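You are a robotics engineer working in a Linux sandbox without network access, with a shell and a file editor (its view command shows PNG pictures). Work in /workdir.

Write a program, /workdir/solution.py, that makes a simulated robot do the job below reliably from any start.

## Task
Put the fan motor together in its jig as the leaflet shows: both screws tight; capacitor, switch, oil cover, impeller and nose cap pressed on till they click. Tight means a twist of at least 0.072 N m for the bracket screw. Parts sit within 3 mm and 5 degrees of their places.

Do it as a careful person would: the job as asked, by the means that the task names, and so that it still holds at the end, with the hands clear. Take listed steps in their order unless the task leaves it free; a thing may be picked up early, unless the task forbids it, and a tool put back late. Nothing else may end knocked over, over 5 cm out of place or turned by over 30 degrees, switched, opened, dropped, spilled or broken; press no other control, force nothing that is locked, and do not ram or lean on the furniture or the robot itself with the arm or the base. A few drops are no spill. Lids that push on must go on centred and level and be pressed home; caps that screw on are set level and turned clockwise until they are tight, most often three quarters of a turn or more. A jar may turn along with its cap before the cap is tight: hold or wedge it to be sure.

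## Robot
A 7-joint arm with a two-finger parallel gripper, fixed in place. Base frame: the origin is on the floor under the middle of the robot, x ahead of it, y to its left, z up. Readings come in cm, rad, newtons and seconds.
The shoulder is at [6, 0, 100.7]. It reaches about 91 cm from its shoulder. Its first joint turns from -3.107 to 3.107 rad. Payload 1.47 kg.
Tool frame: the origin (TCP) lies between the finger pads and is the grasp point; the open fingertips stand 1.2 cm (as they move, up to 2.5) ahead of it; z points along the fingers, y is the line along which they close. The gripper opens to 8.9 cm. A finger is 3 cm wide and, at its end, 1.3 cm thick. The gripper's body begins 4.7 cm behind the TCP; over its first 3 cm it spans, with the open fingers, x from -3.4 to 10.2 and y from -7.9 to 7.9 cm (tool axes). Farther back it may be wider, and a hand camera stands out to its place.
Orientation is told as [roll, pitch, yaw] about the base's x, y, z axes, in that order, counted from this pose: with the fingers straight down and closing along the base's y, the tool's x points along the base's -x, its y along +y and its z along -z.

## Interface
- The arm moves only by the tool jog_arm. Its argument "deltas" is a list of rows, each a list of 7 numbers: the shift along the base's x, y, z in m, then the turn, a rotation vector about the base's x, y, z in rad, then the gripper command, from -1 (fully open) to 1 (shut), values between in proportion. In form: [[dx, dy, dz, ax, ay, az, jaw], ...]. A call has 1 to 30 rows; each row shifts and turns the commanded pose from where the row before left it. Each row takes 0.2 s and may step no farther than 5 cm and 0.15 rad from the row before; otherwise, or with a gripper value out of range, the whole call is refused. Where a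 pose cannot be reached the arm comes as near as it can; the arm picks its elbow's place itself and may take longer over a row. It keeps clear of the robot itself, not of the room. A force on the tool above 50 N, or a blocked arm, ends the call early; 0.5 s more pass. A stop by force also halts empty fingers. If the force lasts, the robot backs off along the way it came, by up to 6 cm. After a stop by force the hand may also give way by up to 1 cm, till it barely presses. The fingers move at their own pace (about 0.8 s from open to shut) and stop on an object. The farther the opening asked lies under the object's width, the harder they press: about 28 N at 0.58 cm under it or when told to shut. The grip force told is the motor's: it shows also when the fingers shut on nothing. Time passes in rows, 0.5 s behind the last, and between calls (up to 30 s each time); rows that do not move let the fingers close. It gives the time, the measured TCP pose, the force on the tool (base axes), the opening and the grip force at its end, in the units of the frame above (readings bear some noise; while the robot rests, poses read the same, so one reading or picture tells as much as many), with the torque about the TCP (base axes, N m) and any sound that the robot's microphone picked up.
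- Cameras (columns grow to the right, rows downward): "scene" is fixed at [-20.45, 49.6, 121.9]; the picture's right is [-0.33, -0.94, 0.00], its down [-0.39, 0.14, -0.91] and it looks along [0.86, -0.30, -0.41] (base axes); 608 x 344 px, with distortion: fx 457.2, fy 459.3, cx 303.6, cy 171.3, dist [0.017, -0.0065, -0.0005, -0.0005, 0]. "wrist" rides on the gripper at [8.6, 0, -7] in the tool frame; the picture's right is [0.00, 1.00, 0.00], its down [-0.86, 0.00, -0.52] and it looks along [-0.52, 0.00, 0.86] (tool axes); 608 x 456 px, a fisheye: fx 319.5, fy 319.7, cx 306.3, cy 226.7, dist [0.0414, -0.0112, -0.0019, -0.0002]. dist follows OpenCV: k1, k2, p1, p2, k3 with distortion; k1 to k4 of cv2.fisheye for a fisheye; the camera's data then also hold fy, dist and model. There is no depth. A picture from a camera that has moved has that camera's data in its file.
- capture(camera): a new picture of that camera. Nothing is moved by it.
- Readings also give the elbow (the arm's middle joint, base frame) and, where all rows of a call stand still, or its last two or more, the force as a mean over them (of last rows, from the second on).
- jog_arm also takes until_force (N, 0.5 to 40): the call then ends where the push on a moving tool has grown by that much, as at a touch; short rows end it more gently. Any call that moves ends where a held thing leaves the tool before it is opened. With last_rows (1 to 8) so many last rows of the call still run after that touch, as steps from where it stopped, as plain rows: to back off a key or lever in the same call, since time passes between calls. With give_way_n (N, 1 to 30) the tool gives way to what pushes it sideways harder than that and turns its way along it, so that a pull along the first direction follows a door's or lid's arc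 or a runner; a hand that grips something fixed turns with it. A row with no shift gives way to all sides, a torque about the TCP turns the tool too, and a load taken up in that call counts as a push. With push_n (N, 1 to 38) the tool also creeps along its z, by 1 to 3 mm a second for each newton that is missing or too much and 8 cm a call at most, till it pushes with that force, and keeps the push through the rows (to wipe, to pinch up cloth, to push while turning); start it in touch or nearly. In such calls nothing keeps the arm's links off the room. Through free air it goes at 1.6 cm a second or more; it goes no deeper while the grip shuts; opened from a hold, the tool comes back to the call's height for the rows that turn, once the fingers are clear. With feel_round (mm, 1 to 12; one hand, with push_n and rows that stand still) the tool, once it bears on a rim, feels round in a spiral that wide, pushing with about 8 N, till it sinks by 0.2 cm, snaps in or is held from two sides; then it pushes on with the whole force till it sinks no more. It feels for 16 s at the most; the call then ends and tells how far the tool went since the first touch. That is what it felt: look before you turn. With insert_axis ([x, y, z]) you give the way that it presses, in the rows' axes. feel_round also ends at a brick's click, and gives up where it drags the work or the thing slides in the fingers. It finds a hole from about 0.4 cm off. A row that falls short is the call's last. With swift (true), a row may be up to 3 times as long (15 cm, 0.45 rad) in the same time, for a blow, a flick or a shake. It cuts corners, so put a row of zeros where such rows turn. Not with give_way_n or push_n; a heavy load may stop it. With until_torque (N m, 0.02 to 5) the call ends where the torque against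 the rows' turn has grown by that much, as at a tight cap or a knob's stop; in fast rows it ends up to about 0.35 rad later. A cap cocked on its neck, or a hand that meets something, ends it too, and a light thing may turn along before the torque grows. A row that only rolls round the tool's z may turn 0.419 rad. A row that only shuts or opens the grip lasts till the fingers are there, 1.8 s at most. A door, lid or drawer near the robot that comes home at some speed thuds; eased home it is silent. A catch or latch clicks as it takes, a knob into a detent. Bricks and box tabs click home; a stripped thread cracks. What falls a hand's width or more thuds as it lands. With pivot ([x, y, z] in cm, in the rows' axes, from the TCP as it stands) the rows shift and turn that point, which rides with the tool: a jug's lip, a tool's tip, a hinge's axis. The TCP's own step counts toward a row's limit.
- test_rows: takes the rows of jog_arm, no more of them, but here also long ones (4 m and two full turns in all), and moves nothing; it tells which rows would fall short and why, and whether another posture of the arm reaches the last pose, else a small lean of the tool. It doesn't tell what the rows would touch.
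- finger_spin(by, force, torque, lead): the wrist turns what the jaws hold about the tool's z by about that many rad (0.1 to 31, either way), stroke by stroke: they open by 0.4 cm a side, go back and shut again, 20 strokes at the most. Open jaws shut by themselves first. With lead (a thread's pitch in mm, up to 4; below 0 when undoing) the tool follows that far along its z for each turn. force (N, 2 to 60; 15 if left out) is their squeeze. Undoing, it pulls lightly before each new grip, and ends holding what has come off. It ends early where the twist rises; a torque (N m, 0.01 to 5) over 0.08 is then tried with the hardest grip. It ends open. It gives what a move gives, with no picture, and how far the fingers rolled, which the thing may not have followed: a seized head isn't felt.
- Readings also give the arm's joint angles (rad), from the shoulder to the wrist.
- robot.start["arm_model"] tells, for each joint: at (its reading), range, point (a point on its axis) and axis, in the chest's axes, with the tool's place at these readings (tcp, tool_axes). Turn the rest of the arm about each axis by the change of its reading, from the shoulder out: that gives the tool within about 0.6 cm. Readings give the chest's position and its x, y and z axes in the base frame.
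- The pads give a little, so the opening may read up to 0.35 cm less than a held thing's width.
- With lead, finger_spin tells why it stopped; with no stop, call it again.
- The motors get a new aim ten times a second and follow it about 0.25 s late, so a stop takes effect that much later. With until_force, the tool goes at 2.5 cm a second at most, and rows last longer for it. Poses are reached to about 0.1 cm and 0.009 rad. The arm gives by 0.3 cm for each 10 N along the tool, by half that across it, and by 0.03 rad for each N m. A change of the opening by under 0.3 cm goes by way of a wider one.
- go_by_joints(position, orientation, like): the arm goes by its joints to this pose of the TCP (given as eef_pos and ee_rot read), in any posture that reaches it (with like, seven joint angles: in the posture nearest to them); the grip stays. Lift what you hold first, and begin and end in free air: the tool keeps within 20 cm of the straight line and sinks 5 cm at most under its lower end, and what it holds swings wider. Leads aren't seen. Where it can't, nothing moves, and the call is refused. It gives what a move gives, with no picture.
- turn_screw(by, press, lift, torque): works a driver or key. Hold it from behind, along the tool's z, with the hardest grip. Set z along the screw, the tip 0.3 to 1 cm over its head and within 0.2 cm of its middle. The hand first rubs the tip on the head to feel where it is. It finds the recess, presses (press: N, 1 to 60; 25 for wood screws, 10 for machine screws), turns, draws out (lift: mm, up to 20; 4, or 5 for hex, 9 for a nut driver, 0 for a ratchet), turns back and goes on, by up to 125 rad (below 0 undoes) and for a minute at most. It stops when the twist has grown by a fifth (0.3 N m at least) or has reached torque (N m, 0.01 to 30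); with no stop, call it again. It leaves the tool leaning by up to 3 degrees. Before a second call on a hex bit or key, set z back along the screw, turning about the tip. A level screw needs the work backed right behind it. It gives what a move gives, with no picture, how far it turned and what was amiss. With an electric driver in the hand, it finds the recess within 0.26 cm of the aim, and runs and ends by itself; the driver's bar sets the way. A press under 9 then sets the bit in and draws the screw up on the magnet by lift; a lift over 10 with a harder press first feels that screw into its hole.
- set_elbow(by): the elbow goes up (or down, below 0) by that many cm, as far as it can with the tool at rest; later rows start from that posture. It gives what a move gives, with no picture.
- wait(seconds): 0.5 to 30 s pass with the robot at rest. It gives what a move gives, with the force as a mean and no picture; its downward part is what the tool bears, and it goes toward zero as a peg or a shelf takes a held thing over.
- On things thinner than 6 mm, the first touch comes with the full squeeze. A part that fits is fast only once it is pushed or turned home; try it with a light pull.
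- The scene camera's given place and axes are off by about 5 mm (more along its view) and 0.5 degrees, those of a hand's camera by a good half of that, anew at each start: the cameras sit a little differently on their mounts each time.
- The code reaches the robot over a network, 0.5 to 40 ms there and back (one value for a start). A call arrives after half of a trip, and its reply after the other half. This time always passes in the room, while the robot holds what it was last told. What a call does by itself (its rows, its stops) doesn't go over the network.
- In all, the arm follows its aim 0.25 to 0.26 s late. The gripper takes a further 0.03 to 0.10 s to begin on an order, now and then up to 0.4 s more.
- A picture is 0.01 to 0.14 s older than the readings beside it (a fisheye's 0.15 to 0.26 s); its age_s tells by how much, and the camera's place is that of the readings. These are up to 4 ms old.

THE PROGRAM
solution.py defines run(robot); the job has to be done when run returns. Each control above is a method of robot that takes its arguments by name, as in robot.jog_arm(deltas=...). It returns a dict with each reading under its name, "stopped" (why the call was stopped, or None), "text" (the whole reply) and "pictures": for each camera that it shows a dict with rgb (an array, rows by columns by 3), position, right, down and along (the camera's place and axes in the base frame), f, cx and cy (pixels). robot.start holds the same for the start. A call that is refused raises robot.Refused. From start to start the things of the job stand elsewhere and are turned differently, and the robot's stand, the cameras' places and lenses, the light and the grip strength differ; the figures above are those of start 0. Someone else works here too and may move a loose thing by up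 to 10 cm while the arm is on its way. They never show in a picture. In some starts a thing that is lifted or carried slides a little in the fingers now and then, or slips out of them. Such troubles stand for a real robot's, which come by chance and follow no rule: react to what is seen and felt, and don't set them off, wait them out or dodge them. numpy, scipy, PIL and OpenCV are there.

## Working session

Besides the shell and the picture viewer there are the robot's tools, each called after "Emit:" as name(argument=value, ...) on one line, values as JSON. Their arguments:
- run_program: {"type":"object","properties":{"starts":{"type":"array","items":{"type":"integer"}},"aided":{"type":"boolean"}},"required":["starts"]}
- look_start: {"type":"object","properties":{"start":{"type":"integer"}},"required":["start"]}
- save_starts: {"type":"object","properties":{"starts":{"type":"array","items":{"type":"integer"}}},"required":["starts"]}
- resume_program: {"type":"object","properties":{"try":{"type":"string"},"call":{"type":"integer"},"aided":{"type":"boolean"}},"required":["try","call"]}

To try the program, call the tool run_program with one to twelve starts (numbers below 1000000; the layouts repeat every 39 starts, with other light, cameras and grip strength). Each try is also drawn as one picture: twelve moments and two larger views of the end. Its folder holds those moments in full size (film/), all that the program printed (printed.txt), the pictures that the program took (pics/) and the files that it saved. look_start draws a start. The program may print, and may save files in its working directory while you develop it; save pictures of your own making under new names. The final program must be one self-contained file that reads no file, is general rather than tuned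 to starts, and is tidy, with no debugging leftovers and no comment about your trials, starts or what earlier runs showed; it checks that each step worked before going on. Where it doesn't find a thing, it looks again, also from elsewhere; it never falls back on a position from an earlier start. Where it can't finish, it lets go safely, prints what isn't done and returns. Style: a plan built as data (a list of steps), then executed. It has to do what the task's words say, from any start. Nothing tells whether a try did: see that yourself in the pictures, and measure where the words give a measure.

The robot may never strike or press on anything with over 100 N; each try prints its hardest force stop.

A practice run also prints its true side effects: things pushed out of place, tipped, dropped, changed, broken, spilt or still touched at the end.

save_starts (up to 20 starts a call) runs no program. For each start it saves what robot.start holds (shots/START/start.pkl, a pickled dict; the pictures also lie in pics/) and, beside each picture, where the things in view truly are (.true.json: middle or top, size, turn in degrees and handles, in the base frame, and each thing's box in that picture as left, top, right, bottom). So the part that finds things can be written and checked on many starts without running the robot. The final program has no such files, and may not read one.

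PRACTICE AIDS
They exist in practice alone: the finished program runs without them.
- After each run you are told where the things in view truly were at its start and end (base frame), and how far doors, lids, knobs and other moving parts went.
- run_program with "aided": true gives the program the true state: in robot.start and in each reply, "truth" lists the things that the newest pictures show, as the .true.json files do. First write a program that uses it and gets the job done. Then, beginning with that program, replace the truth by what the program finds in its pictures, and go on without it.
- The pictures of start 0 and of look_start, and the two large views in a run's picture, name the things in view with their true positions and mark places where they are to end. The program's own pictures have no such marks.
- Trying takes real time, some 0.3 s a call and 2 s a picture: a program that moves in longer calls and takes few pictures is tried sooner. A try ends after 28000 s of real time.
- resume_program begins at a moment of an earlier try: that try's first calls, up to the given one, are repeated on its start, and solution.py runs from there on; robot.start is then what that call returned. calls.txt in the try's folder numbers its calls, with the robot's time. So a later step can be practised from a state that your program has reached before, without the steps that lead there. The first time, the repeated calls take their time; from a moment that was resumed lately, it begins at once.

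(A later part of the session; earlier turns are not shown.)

View /workdir/runs/059_start1010/film.png

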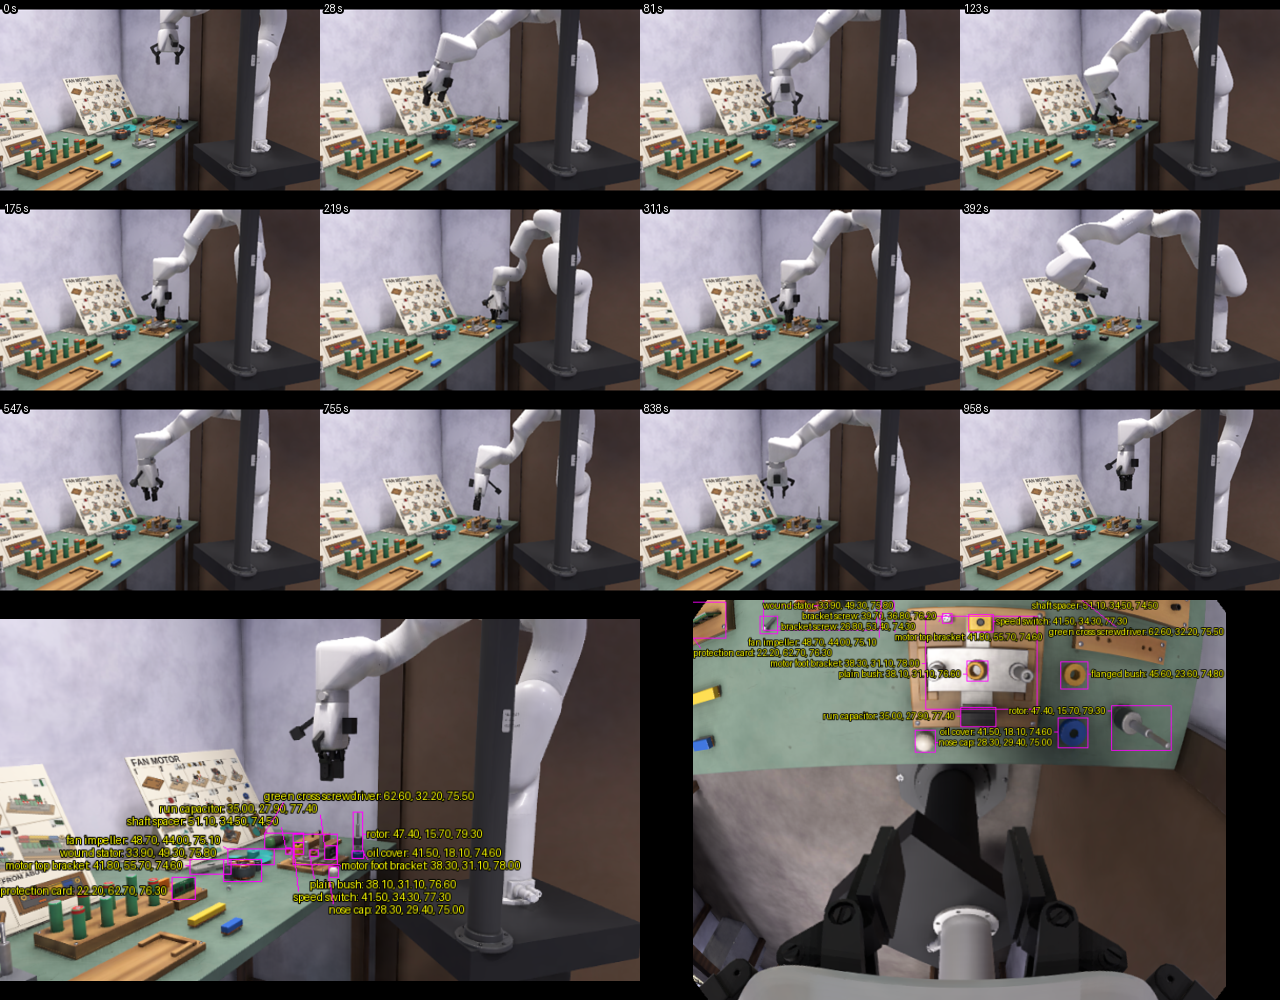

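```bash
cd /workdir && sed -n 2160,2435p solution.py
```

```text
    def path(self, step, axes):
        """A part's poses on its way down to where it is let go."""
        seat, heights = self.seat(step), [step.depth + 0.35, step.drop]
        if step.shaft is not None:
            heights[1:1] = [h for h in (step.shaft, step.shaft - 0.4) if h > step.drop]
        path = []
        for height in heights:
            place = seat[:3, 3] + height * EZ
            if step.shaft is not None and height >= step.shaft:
                foot, axis = self.cell.things["rotor"].pose[:3, [3, 2]].T
                place = foot + axis * (place[2] - foot[2]) / axis[2]
            path.append(pose(place, axes))
        return path

    def plan(self, thing, goal, without=()):
        """The next transfer that brings a thing nearer to a pose, as if some things were not there,
        and whether it ends there."""
        start = self.hands.site(thing.kind, thing.pose, [thing, *without], FITS + DRAWING_FITS)
        end = self.hands.site(thing.kind, goal, [thing, *without])
        return plan_transfer(thing.kind, start, end, self.shunned.get(thing.name, ()))

    def plan_removal(self, thing, avoided):
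        """A transfer that takes a thing to a free stretch of the bench, away from some points."""
        start = self.hands.site(thing.kind, thing.pose, [thing], FITS + DRAWING_FITS)
        for sites in spare_sites(thing.kind, self.cell.relief(), self.arm.chain, avoided) if start.has_grip() else ():
            best = Transfer()
            for site in sorted(sites, key=lambda site: abs(site.poses[0, 2, 2] - start.poses[0, 2, 2]))[:12]:
                found = best_transfer(thing.kind, start, site, best.cost - 0.3, self.shunned.get(thing.name, ()))
                best = found if found.grips else best
            if best.grips:
                return best
        return Transfer()

    def obstacle(self, thing, goal, cost):
        """A loose part whose removal makes a thing's transfer possible or much easier, or None."""
        spots = np.array([thing.middle, apply(goal, thing.kind.middle)])
        near = [(norm((other.middle - spots)[:, :2]).min() - 0.5 * other.kind.size, other) for other in self.cell.loose
                if other is not thing and other.kind is not SCREWDRIVER]
        near = [other for gap, other in sorted(near, key=first) if gap < 12]
        if not near or self.plan(thing, goal, near)[0].cost > min(cost - 1.5, 99):
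            return None
        movable = []
        for other in near[:5]:
            if self.plan_removal(other, spots).grips:
                movable.append(other)
                if self.plan(thing, goal, [other])[0].cost < min(cost - 1.5, 99):
                    return other
        return movable[0] if len(movable) > 1 and self.plan(thing, goal, movable)[0].cost < cost == np.inf else None

    @contextmanager
    def trying(self, thing, transfer):
        """Shuns a transfer's grip from now on if it leads to trouble."""
        try:
            yield
        except Trouble:
            self.shunned.setdefault(thing.name, []).append(transfer.grip)
            raise

    def fetch(self, thing, goal):
        """Makes the next move that brings a thing nearer to a pose. Once the hand holds it for that pose,
        returns the transfer."""
        cell = self.cell
        for other in [other for other in cell.loose if other is not thing and cell.gone(other, cell.seen)]:
            cell.locate(other.name)
        bare, skin = Relief(cell.bench, cell.room.leaflet), thing.kind.shape.skin(0.3)
        obstacle = next((other for other in cell.loose if other is not thing and other.kind is not SCREWDRIVER
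                         and bare.adding([other]).headroom(shifted(goal, 0.2 * EZ), skin, 0.3) < 0), None)
        transfer, direct = (Transfer(), False) if obstacle else self.plan(thing, goal)
        if not obstacle and transfer.cost > 4.5:
            obstacle = self.obstacle(thing, goal, transfer.cost)
        if obstacle:
            avoided = np.array([thing.middle, apply(goal, thing.kind.middle)])
            thing = cell.locate(obstacle.name)
            transfer, direct = self.plan_removal(thing, avoided), False
        if not transfer.grips and not (thing.on_edge and thing.kind.size > 3):
            transfer, direct = self.plan_removal(thing, [thing.middle]), False
        if not transfer.grips:
            return self.hands.shove(thing)
        with self.trying(thing, transfer):
            self.hands.pick(thing, transfer)
            if not direct:
                self.hands.set_down(transfer.poses[1] @ inverse(cell.hold), transfer.opening(1))
        return transfer if direct else None

    def put_on(self, thing, step, transfer):
        """Brings the held part down on its place and lets it go. One that slips out over it may have fallen into it."""
        cell, arm, hands = self.cell, self.arm, self.hands
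        path, self.clicks = self.path(step, transfer.poses[1][:3, :3]), arm.clicks
        try:
            cell.travel(shifted(path[0], 1.2 * EZ) @ inverse(cell.hold))
            if not hands.check_hold():
                raise Trouble(f"the {thing.name} does not sit in the fingers as it should")
            hands.lower(path, step)
        except Slip:
            off = (arm.tool @ cell.hold - path[-1])[:3, 3]
            if norm(off[:2]) < 0.8 and (thing.kind is not SCREW or off[2] < step.depth - 0.3):
                cell.fitted.append(thing)
            raise
        cell.fitted.append(thing)
        hands.let_go(transfer.opening(1))

    def follow_motor(self, views, parts):
        """Fits the parts that are on the motor to some views: the foot bracket has play in the jig."""
        others, before = self.cell.others(), parts[0].pose
        fit(parts[:1], views, others, (0.2, 0.2, 0, 0, 0, 0.04), (6, 4, 3, 2, 1.5, 1, 1))
        for part in parts[1:]:
            part.pose = parts[0].pose @ inverse(before) @ part.pose
            if part.kind is ROTOR:
                fit([part], views, others, (0.03, 0.03, 0, 0.05, 0.05, 0), (6, 4, 3, 2, 1.5, 1), about=part.pose[:3, 3])
            else:
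                fit([part], views, others, (0.05, 0.05, 0, 0, 0, 0.01), (2, 1.5, 1))

    def inspect(self, step, raised=0.35):
        """Looks at the motor from two sides, or more while in doubt, and makes sure that a part is in its place,
        or raised above it by so much at most."""
        cell, thing = self.cell, self.cell.things[step.part]
        spot, folds = apply(self.seat(step), thing.kind.middle), thing.kind.folds or np.inf
        views = cell.look_round(spot, 19, 1, cell.fitted)
        while len(views) < 4:
            views.append(cell.look_at(spot, 19, unlike=views, without=cell.fitted))
            if cell.fitted[0] is not thing:
                self.follow_motor(views, cell.fitted[:-1])
            seat, trials = self.seat(step), []
            spin = heading(thing.pose) - wrap(heading(thing.pose) - heading(seat), 2 * np.pi / min(folds, 360))
            for height in np.arange(-SCREW_TRAVEL * (thing.kind is SCREW), step.depth + 0.3, 0.5):
                trial = Thing(thing.name, thing.kind, pose(seat[:3, 3] + height * EZ, yaw=spin))
                share = fit([trial], views, cell.others(thing), (0.15, 0.15, 0.3, 0.05, 0.05, 0.05), (5, 4, 3, 2, 1.5, 1))
                off = inverse(seat) @ trial.pose
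                placed = norm(off[:2, 3]) < 0.3 and off[2, 2] > np.cos(8 * DEG) and off[2, 3] < raised
                trials.append((share * colour_match(trial, views, cell.others(thing)) * (1 + 0.15 * placed), placed, trial))
            score, placed, trial = max(trials, key=first)
            if placed and score > 0.14:
                break
        cell.seen, placed, off = views, placed and score > 0.1, inverse(seat) @ trial.pose
        if thing.kind is SCREW:
            thing.pose = shifted(seat, -EZ * SCREW_TRAVEL * (thing in self.fast))
        elif not placed and thing in self.fast:
            thing.pose = pose(seat[:3, 3], yaw=spin)
        elif not placed:
            thing.pose = trial.pose if score > 0.1 else thing.pose
            raise Lost(f"the {thing.name} is not in its place")
        elif thing.kind is ROTOR or off[2, 3] > 0.35:
            thing.pose = trial.pose
        else:
            thing.pose = pose((*trial.pose[:2, 3], seat[2, 3]), yaw=heading(trial.pose))

    def finish(self, step):
        """Makes a part fast that has been let go on the motor, and checks it."""
        thing, clicked = self.cell.things[step.part], self.arm.clicks > self.clicks
        if step.finish == "screw":
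            self.inspect(step)
            if not self.hands.screw_in(thing):
                print(f"The {thing.name} could not be felt to be tight.")
        if step.finish == "click" and not clicked:
            self.inspect(step, step.snug)
        if step.finish == "click" and (step.shaft is None or not clicked):
            self.hands.press(thing, step, self.seat(step), self.clicks)
        if step.finish == "screw" or (step.finish == "click" and self.arm.clicks > self.clicks):
            self.fast.add(thing)
        self.inspect(step)
        if step.finish and thing not in self.fast:
            print(f"The {thing.name} is in its place, but was not heard to click.")

    def take_stock(self, _):
        self.cell.take_stock(self.cell.learn_bench())
        return True

    def fit_part(self, step):
        """Makes the next move with a part. Tells whether it is fast in its place."""
        if self.cell.things.get(step.part) not in self.cell.fitted:
            thing = self.cell.locate(step.part)
            transfer = self.fetch(thing, shifted(self.seat(step), step.drop * EZ))
            if not transfer:
                return False
            with self.trying(thing, transfer):
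                self.put_on(thing, step, transfer)
        self.finish(step)
        return True

    def align(self, step):
        """Looks which way a fitted part points, and turns it if need be. Tells whether it pointed the right way."""
        cell, thing = self.cell, self.cell.things[step.part]
        views, period = cell.look_round(thing.middle, 24, 2, cell.fitted), 2 * np.pi / thing.kind.folds
        self.follow_motor(views, cell.fitted)
        trials = [Thing(thing.name, thing.kind, thing.pose @ pose(yaw=yaw)) for yaw in np.arange(0, period, 6 * DEG)]
        slack = 0.1, 0.1, 0.05, 0, 0, 0.1
        shares = [fit([trial], views, cell.others(thing), slack, (8, 6, 4, 3, 2, 1)) for trial in trials]
        if max(shares) < 0.25:
            raise Trouble(f"the {thing.name} is not to be seen in its place")
        thing.pose = trials[np.argmax(shares)].pose
        off = wrap(heading(cell.things["foot bracket"].pose) - heading(thing.pose), period)
        if abs(off) > 2.5 * DEG:
            self.hands.twirl(thing, step, off)
        return abs(off) <= 2.5 * DEG

    def recover(self):
        """Frees the hand after trouble."""
        cell, arm = self.cell, self.arm
        arm.call("wait", seconds=1.0)
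        if cell.held and arm.opening > 0.12:
            self.hands.set_aside()
            return
        if cell.held:
            self.hands.lose()
        arm.grip(arm.opening + 0.8)
        arm.jog(arm.aim @ pose(-2 * EZ), 0.5)

    def carry_out(self, step):
        """Makes a step's moves till it is done, and starts afresh after trouble."""
        cell, troubles = self.cell, 0
        move = {Stocktaking: self.take_stock, Fitting: self.fit_part, Aligning: self.align}[type(step)]
        for _ in range(24):
            try:
                if troubles and cell.held:
                    self.recover()
                if move(step):
                    return
            except FAULTS as trouble:
                print(f"Trouble in {step}: {trouble}.")
                troubles += 5 if isinstance(trouble, Missing) else 1
                if isinstance(trouble, Lost) and cell.fitted[-1] not in self.fast:
                    cell.fitted.pop()
                if isinstance(trouble, Slip) and cell.held:
                    self.hands.lose()
                if troubles > 9:
                    raise
                if not cell.held and not isinstance(trouble, NoWay):
                    with suppress(Trouble):
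                        self.recover()
        raise Trouble(f"{step} comes to no end")

    def stand_clear(self):
        """Puts down what the hand holds and takes the hand away from the bench."""
        cell, arm = self.cell, self.arm
        if cell.held:
            with suppress(*FAULTS):
                self.recover()
        with suppress(*FAULTS):
            if cell.held:
                self.hands.land(arm.opening + 0.8)
            if cell.room:
                cell.travel(cell.bench @ pose((-2, -6, 24), aimed(90 * DEG, 0.0)))


# ---------------------------------------------------------------- the plan

PLAN = [
    Stocktaking(),
    Fitting("foot bracket", "jig", (0, 0, 0), 0.6),
    Fitting("switch", "foot bracket", (0, 4.6, 0.6), 0.7, finish="click", snug=0.95, straddle=1.1),
    Fitting("capacitor", "foot bracket", (0, -4.5, 0.6), 0.7, finish="click", snug=0.95),
    Fitting("plain bush", "foot bracket", (0, 0, 0.4), 0.8, drop=0.45),
    Fitting("stator", "foot bracket", (0, 0, 1.35), 3.8, drop=1.2),
    Fitting("rotor", "plain bush", (0, 0, 0.45), 4.4),
    Fitting("spacer", "rotor", (0, 0, 4.3), 6.8, drop=0.7, shaft=2.2),
    Fitting("top bracket", "foot bracket", (0, 0, 5.1), 6.0, shaft=4.6),
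    Fitting("first screw", "top bracket", (-4, 0, 5.3), 1.15, finish="screw"),
    Fitting("second screw", "top bracket", (4, 0, 5.3), 1.15, finish="screw"),
    Fitting("flanged bush", "top bracket", (0, 0, 5.55), 5.5, shaft=1.6),
    Fitting("oil cover", "rotor", (0, 0, 6.45), 4.6, shaft=0, finish="click", snug=1.0, straddle=1.4),
    Fitting("impeller", "rotor", (0, 0, 7.8), 3.3, shaft=0, finish="click", snug=2.0, straddle=1.0),
    Fitting("nose cap", "rotor", (0, 0, 10.0), 1.1, shaft=0, finish="click", snug=0.6),
    Aligning("impeller", 3.2, 1.45),
]


def run(robot):
    assembly, left = Assembly(robot), list(PLAN)
    try:
        while left:
            assembly.carry_out(left[0])
            print(f"Done: {left.pop(0)}.")
    except FAULTS as trouble:
        print(f"Stopped: {trouble}. Not done: {', '.join(map(str, left))}.")
    assembly.stand_clear()
```

```bash
cd /workdir && cp tmp/a.png tmp/b.png && awk '$1>=255 && $1<=345' runs/059_start1010/calls.txt | cut -c1-120 | tr '\n' ';' ; echo; ls runs/059_start1010/pics | grep 'wrist.png' | tr '\n' ' ' | cut -c1-2500
```

```text
255 420.4 s jog_arm;256 421.4 s wait;257 421.4 s capture;258 423.1 s jog_arm;259 423.8 s jog_arm;260 424.6 s jog_arm;261 426.7 s jog_arm;262 429.7 s jog_arm;263 434.4 s jog_arm;264 435.3 s jog_arm;265 436.8 s jog_arm;266 438.0 s jog_arm;267 439.2 s jog_arm;268 440.5 s go_by_joints;269 443.4 s jog_arm;270 447.9 s jog_arm;271 452.1 s jog_arm;272 452.8 s jog_arm;273 453.5 s jog_arm;274 454.7 s jog_arm;275 455.7 s go_by_joints;276 456.7 s wait;277 456.7 s capture;278 459.6 s go_by_joints;279 460.6 s wait;280 460.6 s capture;281 462.4 s go_by_joints;282 463.4 s wait;283 463.4 s capture;284 466.3 s go_by_joints;285 467.4 s wait;286 467.4 s capture;287 469.7 s jog_arm;288 470.9 s go_by_joints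;289 475.0 s jog_arm;290 476.0 s wait;291 476.0 s capture;292 480.1 s jog_arm;293 481.1 s jog_arm;294 482.1 s wait;295 482.1 s capture;296 484.6 s jog_arm;297 485.6 s wait;298 485.6 s capture;299 486.9 s jog_arm;300 489.3 s go_by_joints;301 491.2 s jog_arm;302 492.3 s wait;303 492.3 s capture;304 494.1 s jog_arm;305 496.6 s jog_arm;306 497.6 s jog_arm;307 499.1 s jog_arm;308 500.4 s jog_arm;309 501.4 s go_by_joints;310 502.4 s wait;311 502.4 s capture;312 505.2 s go_by_joints;313 506.2 s wait;314 506.2 s capture;315 509.5 s go_by_joints;316 510.5 s wait;317 510.6 s capture;318 516.8 s go_by_joints;319 517.8 s wait;320 517.8 s capture;321 519.6 s wait;322 520.6 s jog_arm;323 521.9 s jog_arm;324 523.1 s go_by_joints;325 524.1 s wait;326 524.1 s capture;327 527.2 s go_by_joints;328 528.3 s wait;329 528.3 s capture;330 533.8 s go_by_joints;331 534.8 s wait;332 534.8 s capture;333 539.8 s go_by_joints;334 540.8 s wait;335 540.8 s capture;336 546.8 s go_by_joints;337 547.9 s wait;338 547.9 s capture;339 550.7 s go_by_joints;340 551.8 s wait;341 551.8 s capture;342 554.8 s go_by_joints;343 555.8 s wait;344 555.8 s capture;345 561.5 s go_by_joints;
000_wrist.png 006_wrist.png 009_wrist.png 013_wrist.png 016_wrist.png 020_wrist.png 023_wrist.png 027_wrist.png 030_wrist.png 034_wrist.png 038_wrist.png 042_wrist.png 045_wrist.png 050_wrist.png 054_wrist.png 058_wrist.png 062_wrist.png 065_wrist.png 072_wrist.png 079_wrist.png 083_wrist.png 091_wrist.png 101_wrist.png 105_wrist.png 111_wrist.png 116_wrist.png 119_wrist.png 125_wrist.png 137_wrist.png 140_wrist.png 144_wrist.png 147_wrist.png 153_wrist.png 160_wrist.png 163_wrist.png 169_wrist.png 177_wrist.png 181_wrist.png 189_wrist.png 193_wrist.png 196_wrist.png 203_wrist.png 227_wrist.png 230_wrist.png 235_wrist.png 239_wrist.png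 245_wrist.png 251_wrist.png 254_wrist.png 260_wrist.png 268_wrist.png 271_wrist.png 278_wrist.png 284_wrist.png 287_wrist.png 295_wrist.png 316_wrist.png 320_wrist.png 323_wrist.png 326_wrist.png 331_wrist.png 335_wrist.png 339_wrist.png 344_wrist.png 352_wrist.png 355_wrist.png 358_wrist.png 362_wrist.png 368_wrist.png 371_wrist.png 374_wrist.png 377_wrist.png 381_wrist.png 384_wrist.png 387_wrist.png 390_wrist.png 393_wrist.png 396_wrist.png 400_wrist.png 403_wrist.png 406_wrist.png 409_wrist.png 412_wrist.png 415_wrist.png 418_wrist.png 422_wrist.png 425_wrist.png 428_wrist.png 431_wrist.png 434_wrist.png 437_wrist.png 440_wrist.png 443_wrist.png 446_wrist.png 450_wrist.png 453_wrist.png 456_wrist.png 459_wrist.png 462_wrist.png 465_wrist.png 468_wrist.png 472_wrist.png 476_wrist.png 479_wrist.png 482_wrist.png 485_wrist.png 488_wrist.png 491_wrist.png 494_wrist.png 499_wrist.png 502_wrist.png 505_wrist.png 508_wrist.png 514_wrist.png 517_wrist.png 521_wrist.png 525_wrist.png 528_wrist.png 531_wrist.png 534_wrist.png 537_wrist.png 541_wrist.png 544_wrist.png 547_wrist.png 550_wrist.png 553_wrist.png 556_wrist.png 559_wrist.png 562_wrist.png 565_wrist.png 568_wrist.png 572_wrist.png 575_wrist.png 578_wrist.png 581_wrist.png 584_wrist.png 587_wrist.png 590_wrist.png 593_wrist.png 596_wrist.png 600_wrist.png 603_wrist.png 606_wrist.png 609_wrist.png 612_wrist.png 615_wrist.png 619_wrist.png 622_wrist.png 625_wrist.png 628_wrist.png 631_wrist.png 634_wrist.png 639_wrist.png 643_wrist.png 646_wrist.png 
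```

```bash
cd /workdir && grep -n "^class \|^def \|    def " solution.py | sed -n 60,220p
```

```text
530:    def joints(self):
534:    def opening(self):
537:    def call(self, control, **arguments):
552:    def follow(self, tools, **guards):
562:    def jog(self, goal, step=3.0, **guards):
567:    def trim(self, goal, tolerance=0.04, tries=3):
576:    def swing(self, goal, joints, halvings=3):
593:    def grip(self, opening):
598:    def ratchet(self, angle, strokes):
605:    def picture(self, camera="wrist"):
612:class Relief:
617:    def __init__(self, bench, leaflet, heights=None):
622:    def of_room(cls, bench, shoulder, leaflet, doubt=0.0):
628:        def block(height, u0, u1, v0, v1):
640:    def cells(self, local):
644:    def adding(self, things):
651:    def before_leaflet(self, points):
655:    def height_at(self, point):
659:    def headroom(self, poses, points, margin=0.0):
672:class View:
675:    def __init__(self, picture, tool=None, opening=WIDE_OPEN, mount=np.eye(4)):
685:    def eye(self):
688:    def project(self, points):
702:    def sample(image, pixels, method=cv2.INTER_LINEAR):
706:    def shows(self, pixels):
712:    def unhidden(self, points, things):
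725:    def tones(self):
731:    def grain(self):
738:    def clear(self):
746:    def apart_from(self, things):
756:    def blot(self, mask, place, pieces, rim):
765:    def logs(self):
770:    def paint(self, bench, green, leaflet):
795:    def flatten(self, image, points):
800:    def nearest_edges(self, points, tangents, reach):
823:class Thing:
830:    def middle(self):
834:    def rise(self):
839:    def on_edge(self):
843:def visible_edges(thing, view, others):
855:def pulls(place, edges, view, reach):
863:def traced(thing, view, others):
873:def fit(things, views, others, slack, reaches=(4, 3, 2, 1.5, 1, 1), axes=np.eye(3), about=None, worth=np.inf):
902:def calibrate(fixtures, views, others, mount, reaches):
925:def find_bench(views, middle, half, cell, yaws):
927:    def sheet(extent):
958:def bench_green(views, bench):
964:def find_leaflet(views, bench, green):
985:class Blobs:
989:    def __init__(self, kind, views, known, bench, area, askew=False):
1011:    def mean(self, poses, points):
1016:    def scatter(self, axes, chance):
1026:def likely_poses(kind, blobs, ground, chance, count, usual):
1030:    def judged(axes, middles):
1057:def outlines(kind):
1066:def edge_match(kind, poses, view, blur):
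1076:def askew_poses(kind, blobs, views, ground, chance):
1098:def distinct(kind, poses, scores, count):
1114:def colour_match(thing, views, others):
1138:def best_views(thing, views, count=6):
1144:def resting_poses(thing, ground):
1159:def propped(thing, others, ground):
1168:def settle(thing, views, others, ground, reaches=(3, 2, 2, 1.5, 1, 1), level=False):
1187:def shaken(thing, views, others, chance):
1198:def find(name, kind, views, known, ground, area, chance):
1235:class Faces:
1245:def sides(width, low, high, half=0.0, yaw=0, x=0.0, cost=0.0, rough=False):
1249:def ends(height, reach, cost=1.0):
1277:class Grips:
1280:    def __init__(self, kind, faces):
1293:    def only(self, grip):
1299:    def judge(self, shifts, patch, skin, weight_at):
1318:def grips_of(kind):
1323:class Fit:
1331:    def opening(self, width):
1335:    def swept(self, width):
1349:class Site:
1352:    def __init__(self, kind, place, relief, chain, fits=FITS):
1360:    def reach_costs(self, grips):
1378:    def best(self, grips, index):
1401:    def raised(self, height):
1404:    def has_grip(self):
1409:class Transfer:
1418:    def grip(self):
1421:    def opening(self, end):
1425:def best_transfer(kind, start, end, bound=np.inf, shunned=(), exact=False):
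1449:def spare_sites(kind, relief, chain, avoided=(), rests=None):
1471:def plan_transfer(kind, start, seat, shunned=()):
1491:def plan_long_way(kind, start, seat, shunned):
1508:def plan_shove(thing, crowd, others, chain, chance):
1560:class Cell:
1563:    def __init__(self, robot):
1571:    def bench(self):
1575:    def loose(self):
1578:    def others(self, *without):
1581:    def relief(self, *without):
1591:    def clear(self, tools, joints, margin):
1605:    def lifts(self, tool, joints, margin):
1623:    def swing_is_clear(self, start, end, margin):
1628:    def route(self, start, goal, margin=WIDE_BERTH):
1633:    def next_leg(self, goal):
1645:    def travel(self, goal):
1661:    def leave_door(self):
1671:    def view(self):
1677:    def look_at(self, point, distance, manner=None, unlike=(), without=()):
1704:    def look_round(self, point, distance, count=2, without=()):
1710:    def survey(self, turned=0):
1714:    def learn_bench(self):
1743:    def ground(self, thing=None):
1749:    def area_round(self, point, radius):
1753:    def candidates(self, name, views, area):
1761:    def take_stock(self, views):
1772:    def examine(self, thing):
1792:    def search(self, name, views, area):
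1796:    def locate(self, name):
1807:    def gone(self, thing, views):
1818:class Stocktaking:
1821:    def __str__(self):
1826:class Fitting:
1838:    def __str__(self):
1843:class Aligning:
1849:    def __str__(self):
1861:class Hands:
1864:    def __init__(self, cell):
1869:    def site(self, kind, place, without, fits=FITS):
1872:    def pick(self, thing, transfer):
1903:    def shove(self, thing):
1917:    def pinch(self):
1920:    def hold_axes(self, down):
1925:    def between_pads(self, thing):
1931:    def check_hold(self):
1937:        def tried(start, slack, down=-EZ, slide=0.0, twist=0.0):
1956:    def height_over(self, place):
1959:    def let_go(self, opening):
1966:    def lose(self):
1972:    def land(self, opening):
1981:    def set_down(self, goal, opening):
1987:    def set_aside(self):
1999:    def push(self, force, depth):
2005:    def lower(self, path, step):
2041:    def upright_pose(self, point, opening, without, bearings):
2052:    def press(self, thing, step, seat, clicks):
2069:    def feel(self, goal, opening):
2078:    def wind(self, middle, strokes):
2099:    def screw_in(self, screw):
2131:    def twirl(self, thing, step, angle):
2147:class Assembly:
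2150:    def __init__(self, robot):
2156:    def seat(self, step):
2161:    def path(self, step, axes):
2175:    def plan(self, thing, goal, without=()):
2182:    def plan_removal(self, thing, avoided):
2194:    def obstacle(self, thing, goal, cost):
2211:    def trying(self, thing, transfer):
2219:    def fetch(self, thing, goal):
2245:    def put_on(self, thing, step, transfer):
2262:    def follow_motor(self, views, parts):
2273:    def inspect(self, step, raised=0.35):
2307:    def finish(self, step):
2324:    def take_stock(self, _):
2328:    def fit_part(self, step):
```

```bash
cd /workdir && python - <<'E'
import cv2,numpy as np
d='runs/059_start1010/pics/'
fs=['278','284','287','295','316','320','323','326','331','335','339','344','352','355','358','362']
out=[]
for f in fs:
    im=cv2.imread(d+f+'_wrist.png'); im=cv2.resize(im,(380,285),interpolation=cv2.INTER_AREA); cv2.putText(im,f,(3,14),0,.5,(0,255,255),1); out.append(im)
cv2.imwrite('tmp/a.png',np.vstack([np.hstack(out[i:i+4]) for i in range(0,16,4)]))
E
sed -n 1740,1816p solution.py; sed -n 1956,2040p solution.py
```

```text
    # ---- finding

    def ground(self, thing=None):
        """What a loose thing may rest on. The rotor may stand within the stator."""
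        hollow = STATOR if thing and thing.kind is ROTOR else None
        firm = [t for t in self.others(thing) if t.name in FIXTURES or (t in self.fitted and t.kind is not hollow)]
        return Relief(self.bench, self.room.leaflet).adding(firm)

    def area_round(self, point, radius):
        u, v, _ = apply(inverse(self.bench), point)
        return u - radius, u + radius, v - radius, v + radius

    def candidates(self, name, views, area):
        """Where a thing may be: the best fit at each of several places, the best first."""
        old, places = self.things.get(name), []
        for score, thing in find(name, LOOSE[name], views, self.others(old), self.ground(old), area, self.chance):
            if all(norm(thing.middle - other.middle) > 1.5 for _, other in places):
                places.append((score, thing))
        return places

    def take_stock(self, views):
        """Finds the loose things: first those that are plain to see, then the rest by a closer look."""
        for name in LOOSE:
            found = self.candidates(name, views, WHOLE_BENCH)
            best, rival = [*(score for score, _ in found), 0, 0][:2]
            if best > (0.36 if LOOSE[name] is SCREW else min(SURE, max(0.13, 2 * rival))):
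                self.things[name] = found[0][1]
        for name in LOOSE:
            if name not in self.things:
                self.search(name, views, WHOLE_BENCH)

    def examine(self, thing):
        """Looks closely where a thing is thought to be, from more sides while in doubt, and fits it anew.
        Tells whether it is there."""
        known, best = self.things.get(thing.name), thing
        distance = 13 + 1.2 * thing.kind.size
        views = self.look_round(thing.middle, distance, 1 + (thing.kind is SCREW), [known])
        while len(views) < 4:
            views.append(self.look_at(best.middle, distance, unlike=views, without=[known]))
            same = Thing(thing.name, thing.kind, best.pose)
            found = [(1.03 * settle(same, views, self.others(known), self.ground(known)), same)]
            found += self.candidates(thing.name, views, self.area_round(thing.middle, thing.kind.size + 2.5))
            score, best = max(found, key=first)
            if not 0.3 * SURE < score < SURE:
                break
        if score < (0.5 if thing.kind in (SCREW, SCREWDRIVER) else 0.65) * SURE:
            return False
        self.things.setdefault(thing.name, thing).pose = best.pose
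        self.seen = views
        return True

    def search(self, name, views, area):
        """Examines the places in an area where a thing may be, till it is found."""
        return any(self.examine(thing) for _, thing in self.candidates(name, views, area)[:4])

    def locate(self, name):
        """Makes sure of where a thing is; if it has gone, looks round its place, then all over the bench."""
        thing = self.things.get(name)
        if thing and (self.examine(thing) or self.search(name, self.look_round(thing.middle * (1, 1, 0) + TABLE * EZ, 28, 3),
                                                         self.area_round(thing.middle, 16))):
            return thing
        for side in (-1, 1):
            if self.search(name, self.survey(side * self.chance.uniform(20, 70)), WHOLE_BENCH):
                return self.things[name]
        raise Missing(f"the {name} is not to be found")

    def gone(self, thing, views):
        """Do the views show that a thing is not where it was?"""
        spots = apply(thing.pose, thing.kind.probes[0])
        views = [view for view in best_views(thing, views) if norm(view.eye - thing.middle) < 36
                 and len(view.unhidden(spots, self.others(thing))) > 0.5 * len(spots)]
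        return bool(views) and colour_match(thing, views, self.others(thing)) < 0.13


# ---------------------------------------------------------------- handling parts

    def height_over(self, place):
        return (self.arm.tool @ self.cell.hold)[2, 3] - place[2, 3]

    def let_go(self, opening):
        """Opens the fingers and draws them back."""
        cell, arm = self.cell, self.arm
        cell.held.pose, cell.held = arm.tool @ cell.hold, None
        arm.grip(opening)
        arm.jog(arm.aim @ pose(-2.5 * EZ), 0.5)

    def lose(self):
        """Takes the held part to have fallen straight down."""
        cell, place = self.cell, self.arm.tool @ self.cell.hold
        cell.held.pose = shifted(place, -EZ * cell.relief().headroom(place, cell.held.kind.shape.skin(0.3)))
        cell.held = None

    def land(self, opening):
        """Lowers the held part till it bears, and lets it go."""
        arm, cell = self.arm, self.cell
        fall = cell.relief().headroom(arm.tool @ cell.hold, cell.held.kind.shape.skin(0.3))
        if fall > 0.7:
            arm.jog(shifted(arm.aim, (0.5 - fall) * EZ), 0.3, until_force=4)
        arm.jog(shifted(arm.aim, (TABLE - self.pinch[2]) * EZ), 0.08, until_force=2.5)
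        self.let_go(opening)

    def set_down(self, goal, opening):
        """Sets the held part on the bench, with the tool at about a pose."""
        self.cell.travel(shifted(goal, 3 * EZ))
        self.check_hold()
        self.land(opening)

    def set_aside(self):
        """Sets the held part down on a free stretch of the bench: as it can lie, or else as it is held."""
        cell = self.cell
        for grip, as_held in product((inverse(cell.hold), self.transfer.grip), (False, True)):
            grips, rests = self.transfer.grips.only(grip), [(self.arm.tool @ inverse(grip))[:3, :3]] if as_held else None
            for sites in spare_sites(cell.held.kind, cell.relief(), self.arm.chain, rests=rests):
                cost, which, fit_, site = min(((*site.best(grips, grips.way)[:, 0], site) for site in sites),
                                              key=first, default=(np.inf, 0, 0, None))
                if cost < np.inf:
                    return self.set_down(site.poses[int(which)] @ grip, FITS[int(fit_)].opening(grips.width))
        raise Trouble(f"there is no place to put the {cell.held.name} down")

    def push(self, force, depth):
        """Pushes down with a force, by a depth at most. Returns how far the hand sank."""
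        before = self.arm.tool[2, 3]
        self.arm.jog(shifted(self.arm.aim, -EZ * (depth + 0.03 * force)), 0.06, until_force=force)
        return before - self.arm.tool[2, 3]

    def lower(self, path, step):
        """Lowers the held part along a path of its poses, feeling round wherever it bears too early."""
        cell, arm, end, clicks = self.cell, self.arm, path[-1], self.arm.clicks
        tools = [place @ inverse(cell.hold) for place in path]
        if not step.drop:
            tools.append(shifted(tools[-1], -0.45 * EZ))
        heights = [tool[2, 3] for tool in tools][::-1]
        offset, centre, lowest, pecks = 0 * EZ, 0 * EZ, np.inf, 0
        arm.jog(tools[0], 0.3, until_force=4)
        arm.trim(tools[0])
        while pecks < len(PECKS):
            ahead = [tool for tool in tools if tool[2, 3] < arm.aim[2, 3] - 0.02]
            touched = any(arm.jog(shifted(tool, offset), 0.08, until_force=3) for tool in ahead)
            height = self.height_over(end)
            if step.snug and height < step.snug and arm.clicks == clicks:
                if self.push(9, height + 0.2) > 0.085 or height < 0.25 or step.shaft is not None:
                    if arm.clicks == clicks:
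                        self.push(20, self.height_over(end) + 0.4)
                    if arm.clicks > clicks or step.shaft is not None:
                        return
                    break
            if not touched or height < 0.17 or arm.clicks > clicks:
                return
            if height > step.depth + 0.6:
                break
            if height < lowest - 0.25:
                centre, lowest, pecks = offset, height, 0
            rise = 0.3 if step.snug else 0.18
            offset, pecks, z = centre + PECKS[pecks], pecks + 1, arm.tool[2, 3] + rise
            x, y = (np.interp(z, heights, [tool[i, 3] for tool in tools][::-1]) for i in (0, 1))
            again = pose((x, y, z), tools[0][:3, :3])
            arm.jog(shifted(arm.aim, rise * EZ))
            arm.jog(shifted(again, offset))
            arm.trim(shifted(again, offset), 0.035, 1)
        raise Trouble(f"the {step.part} does not go in")
```

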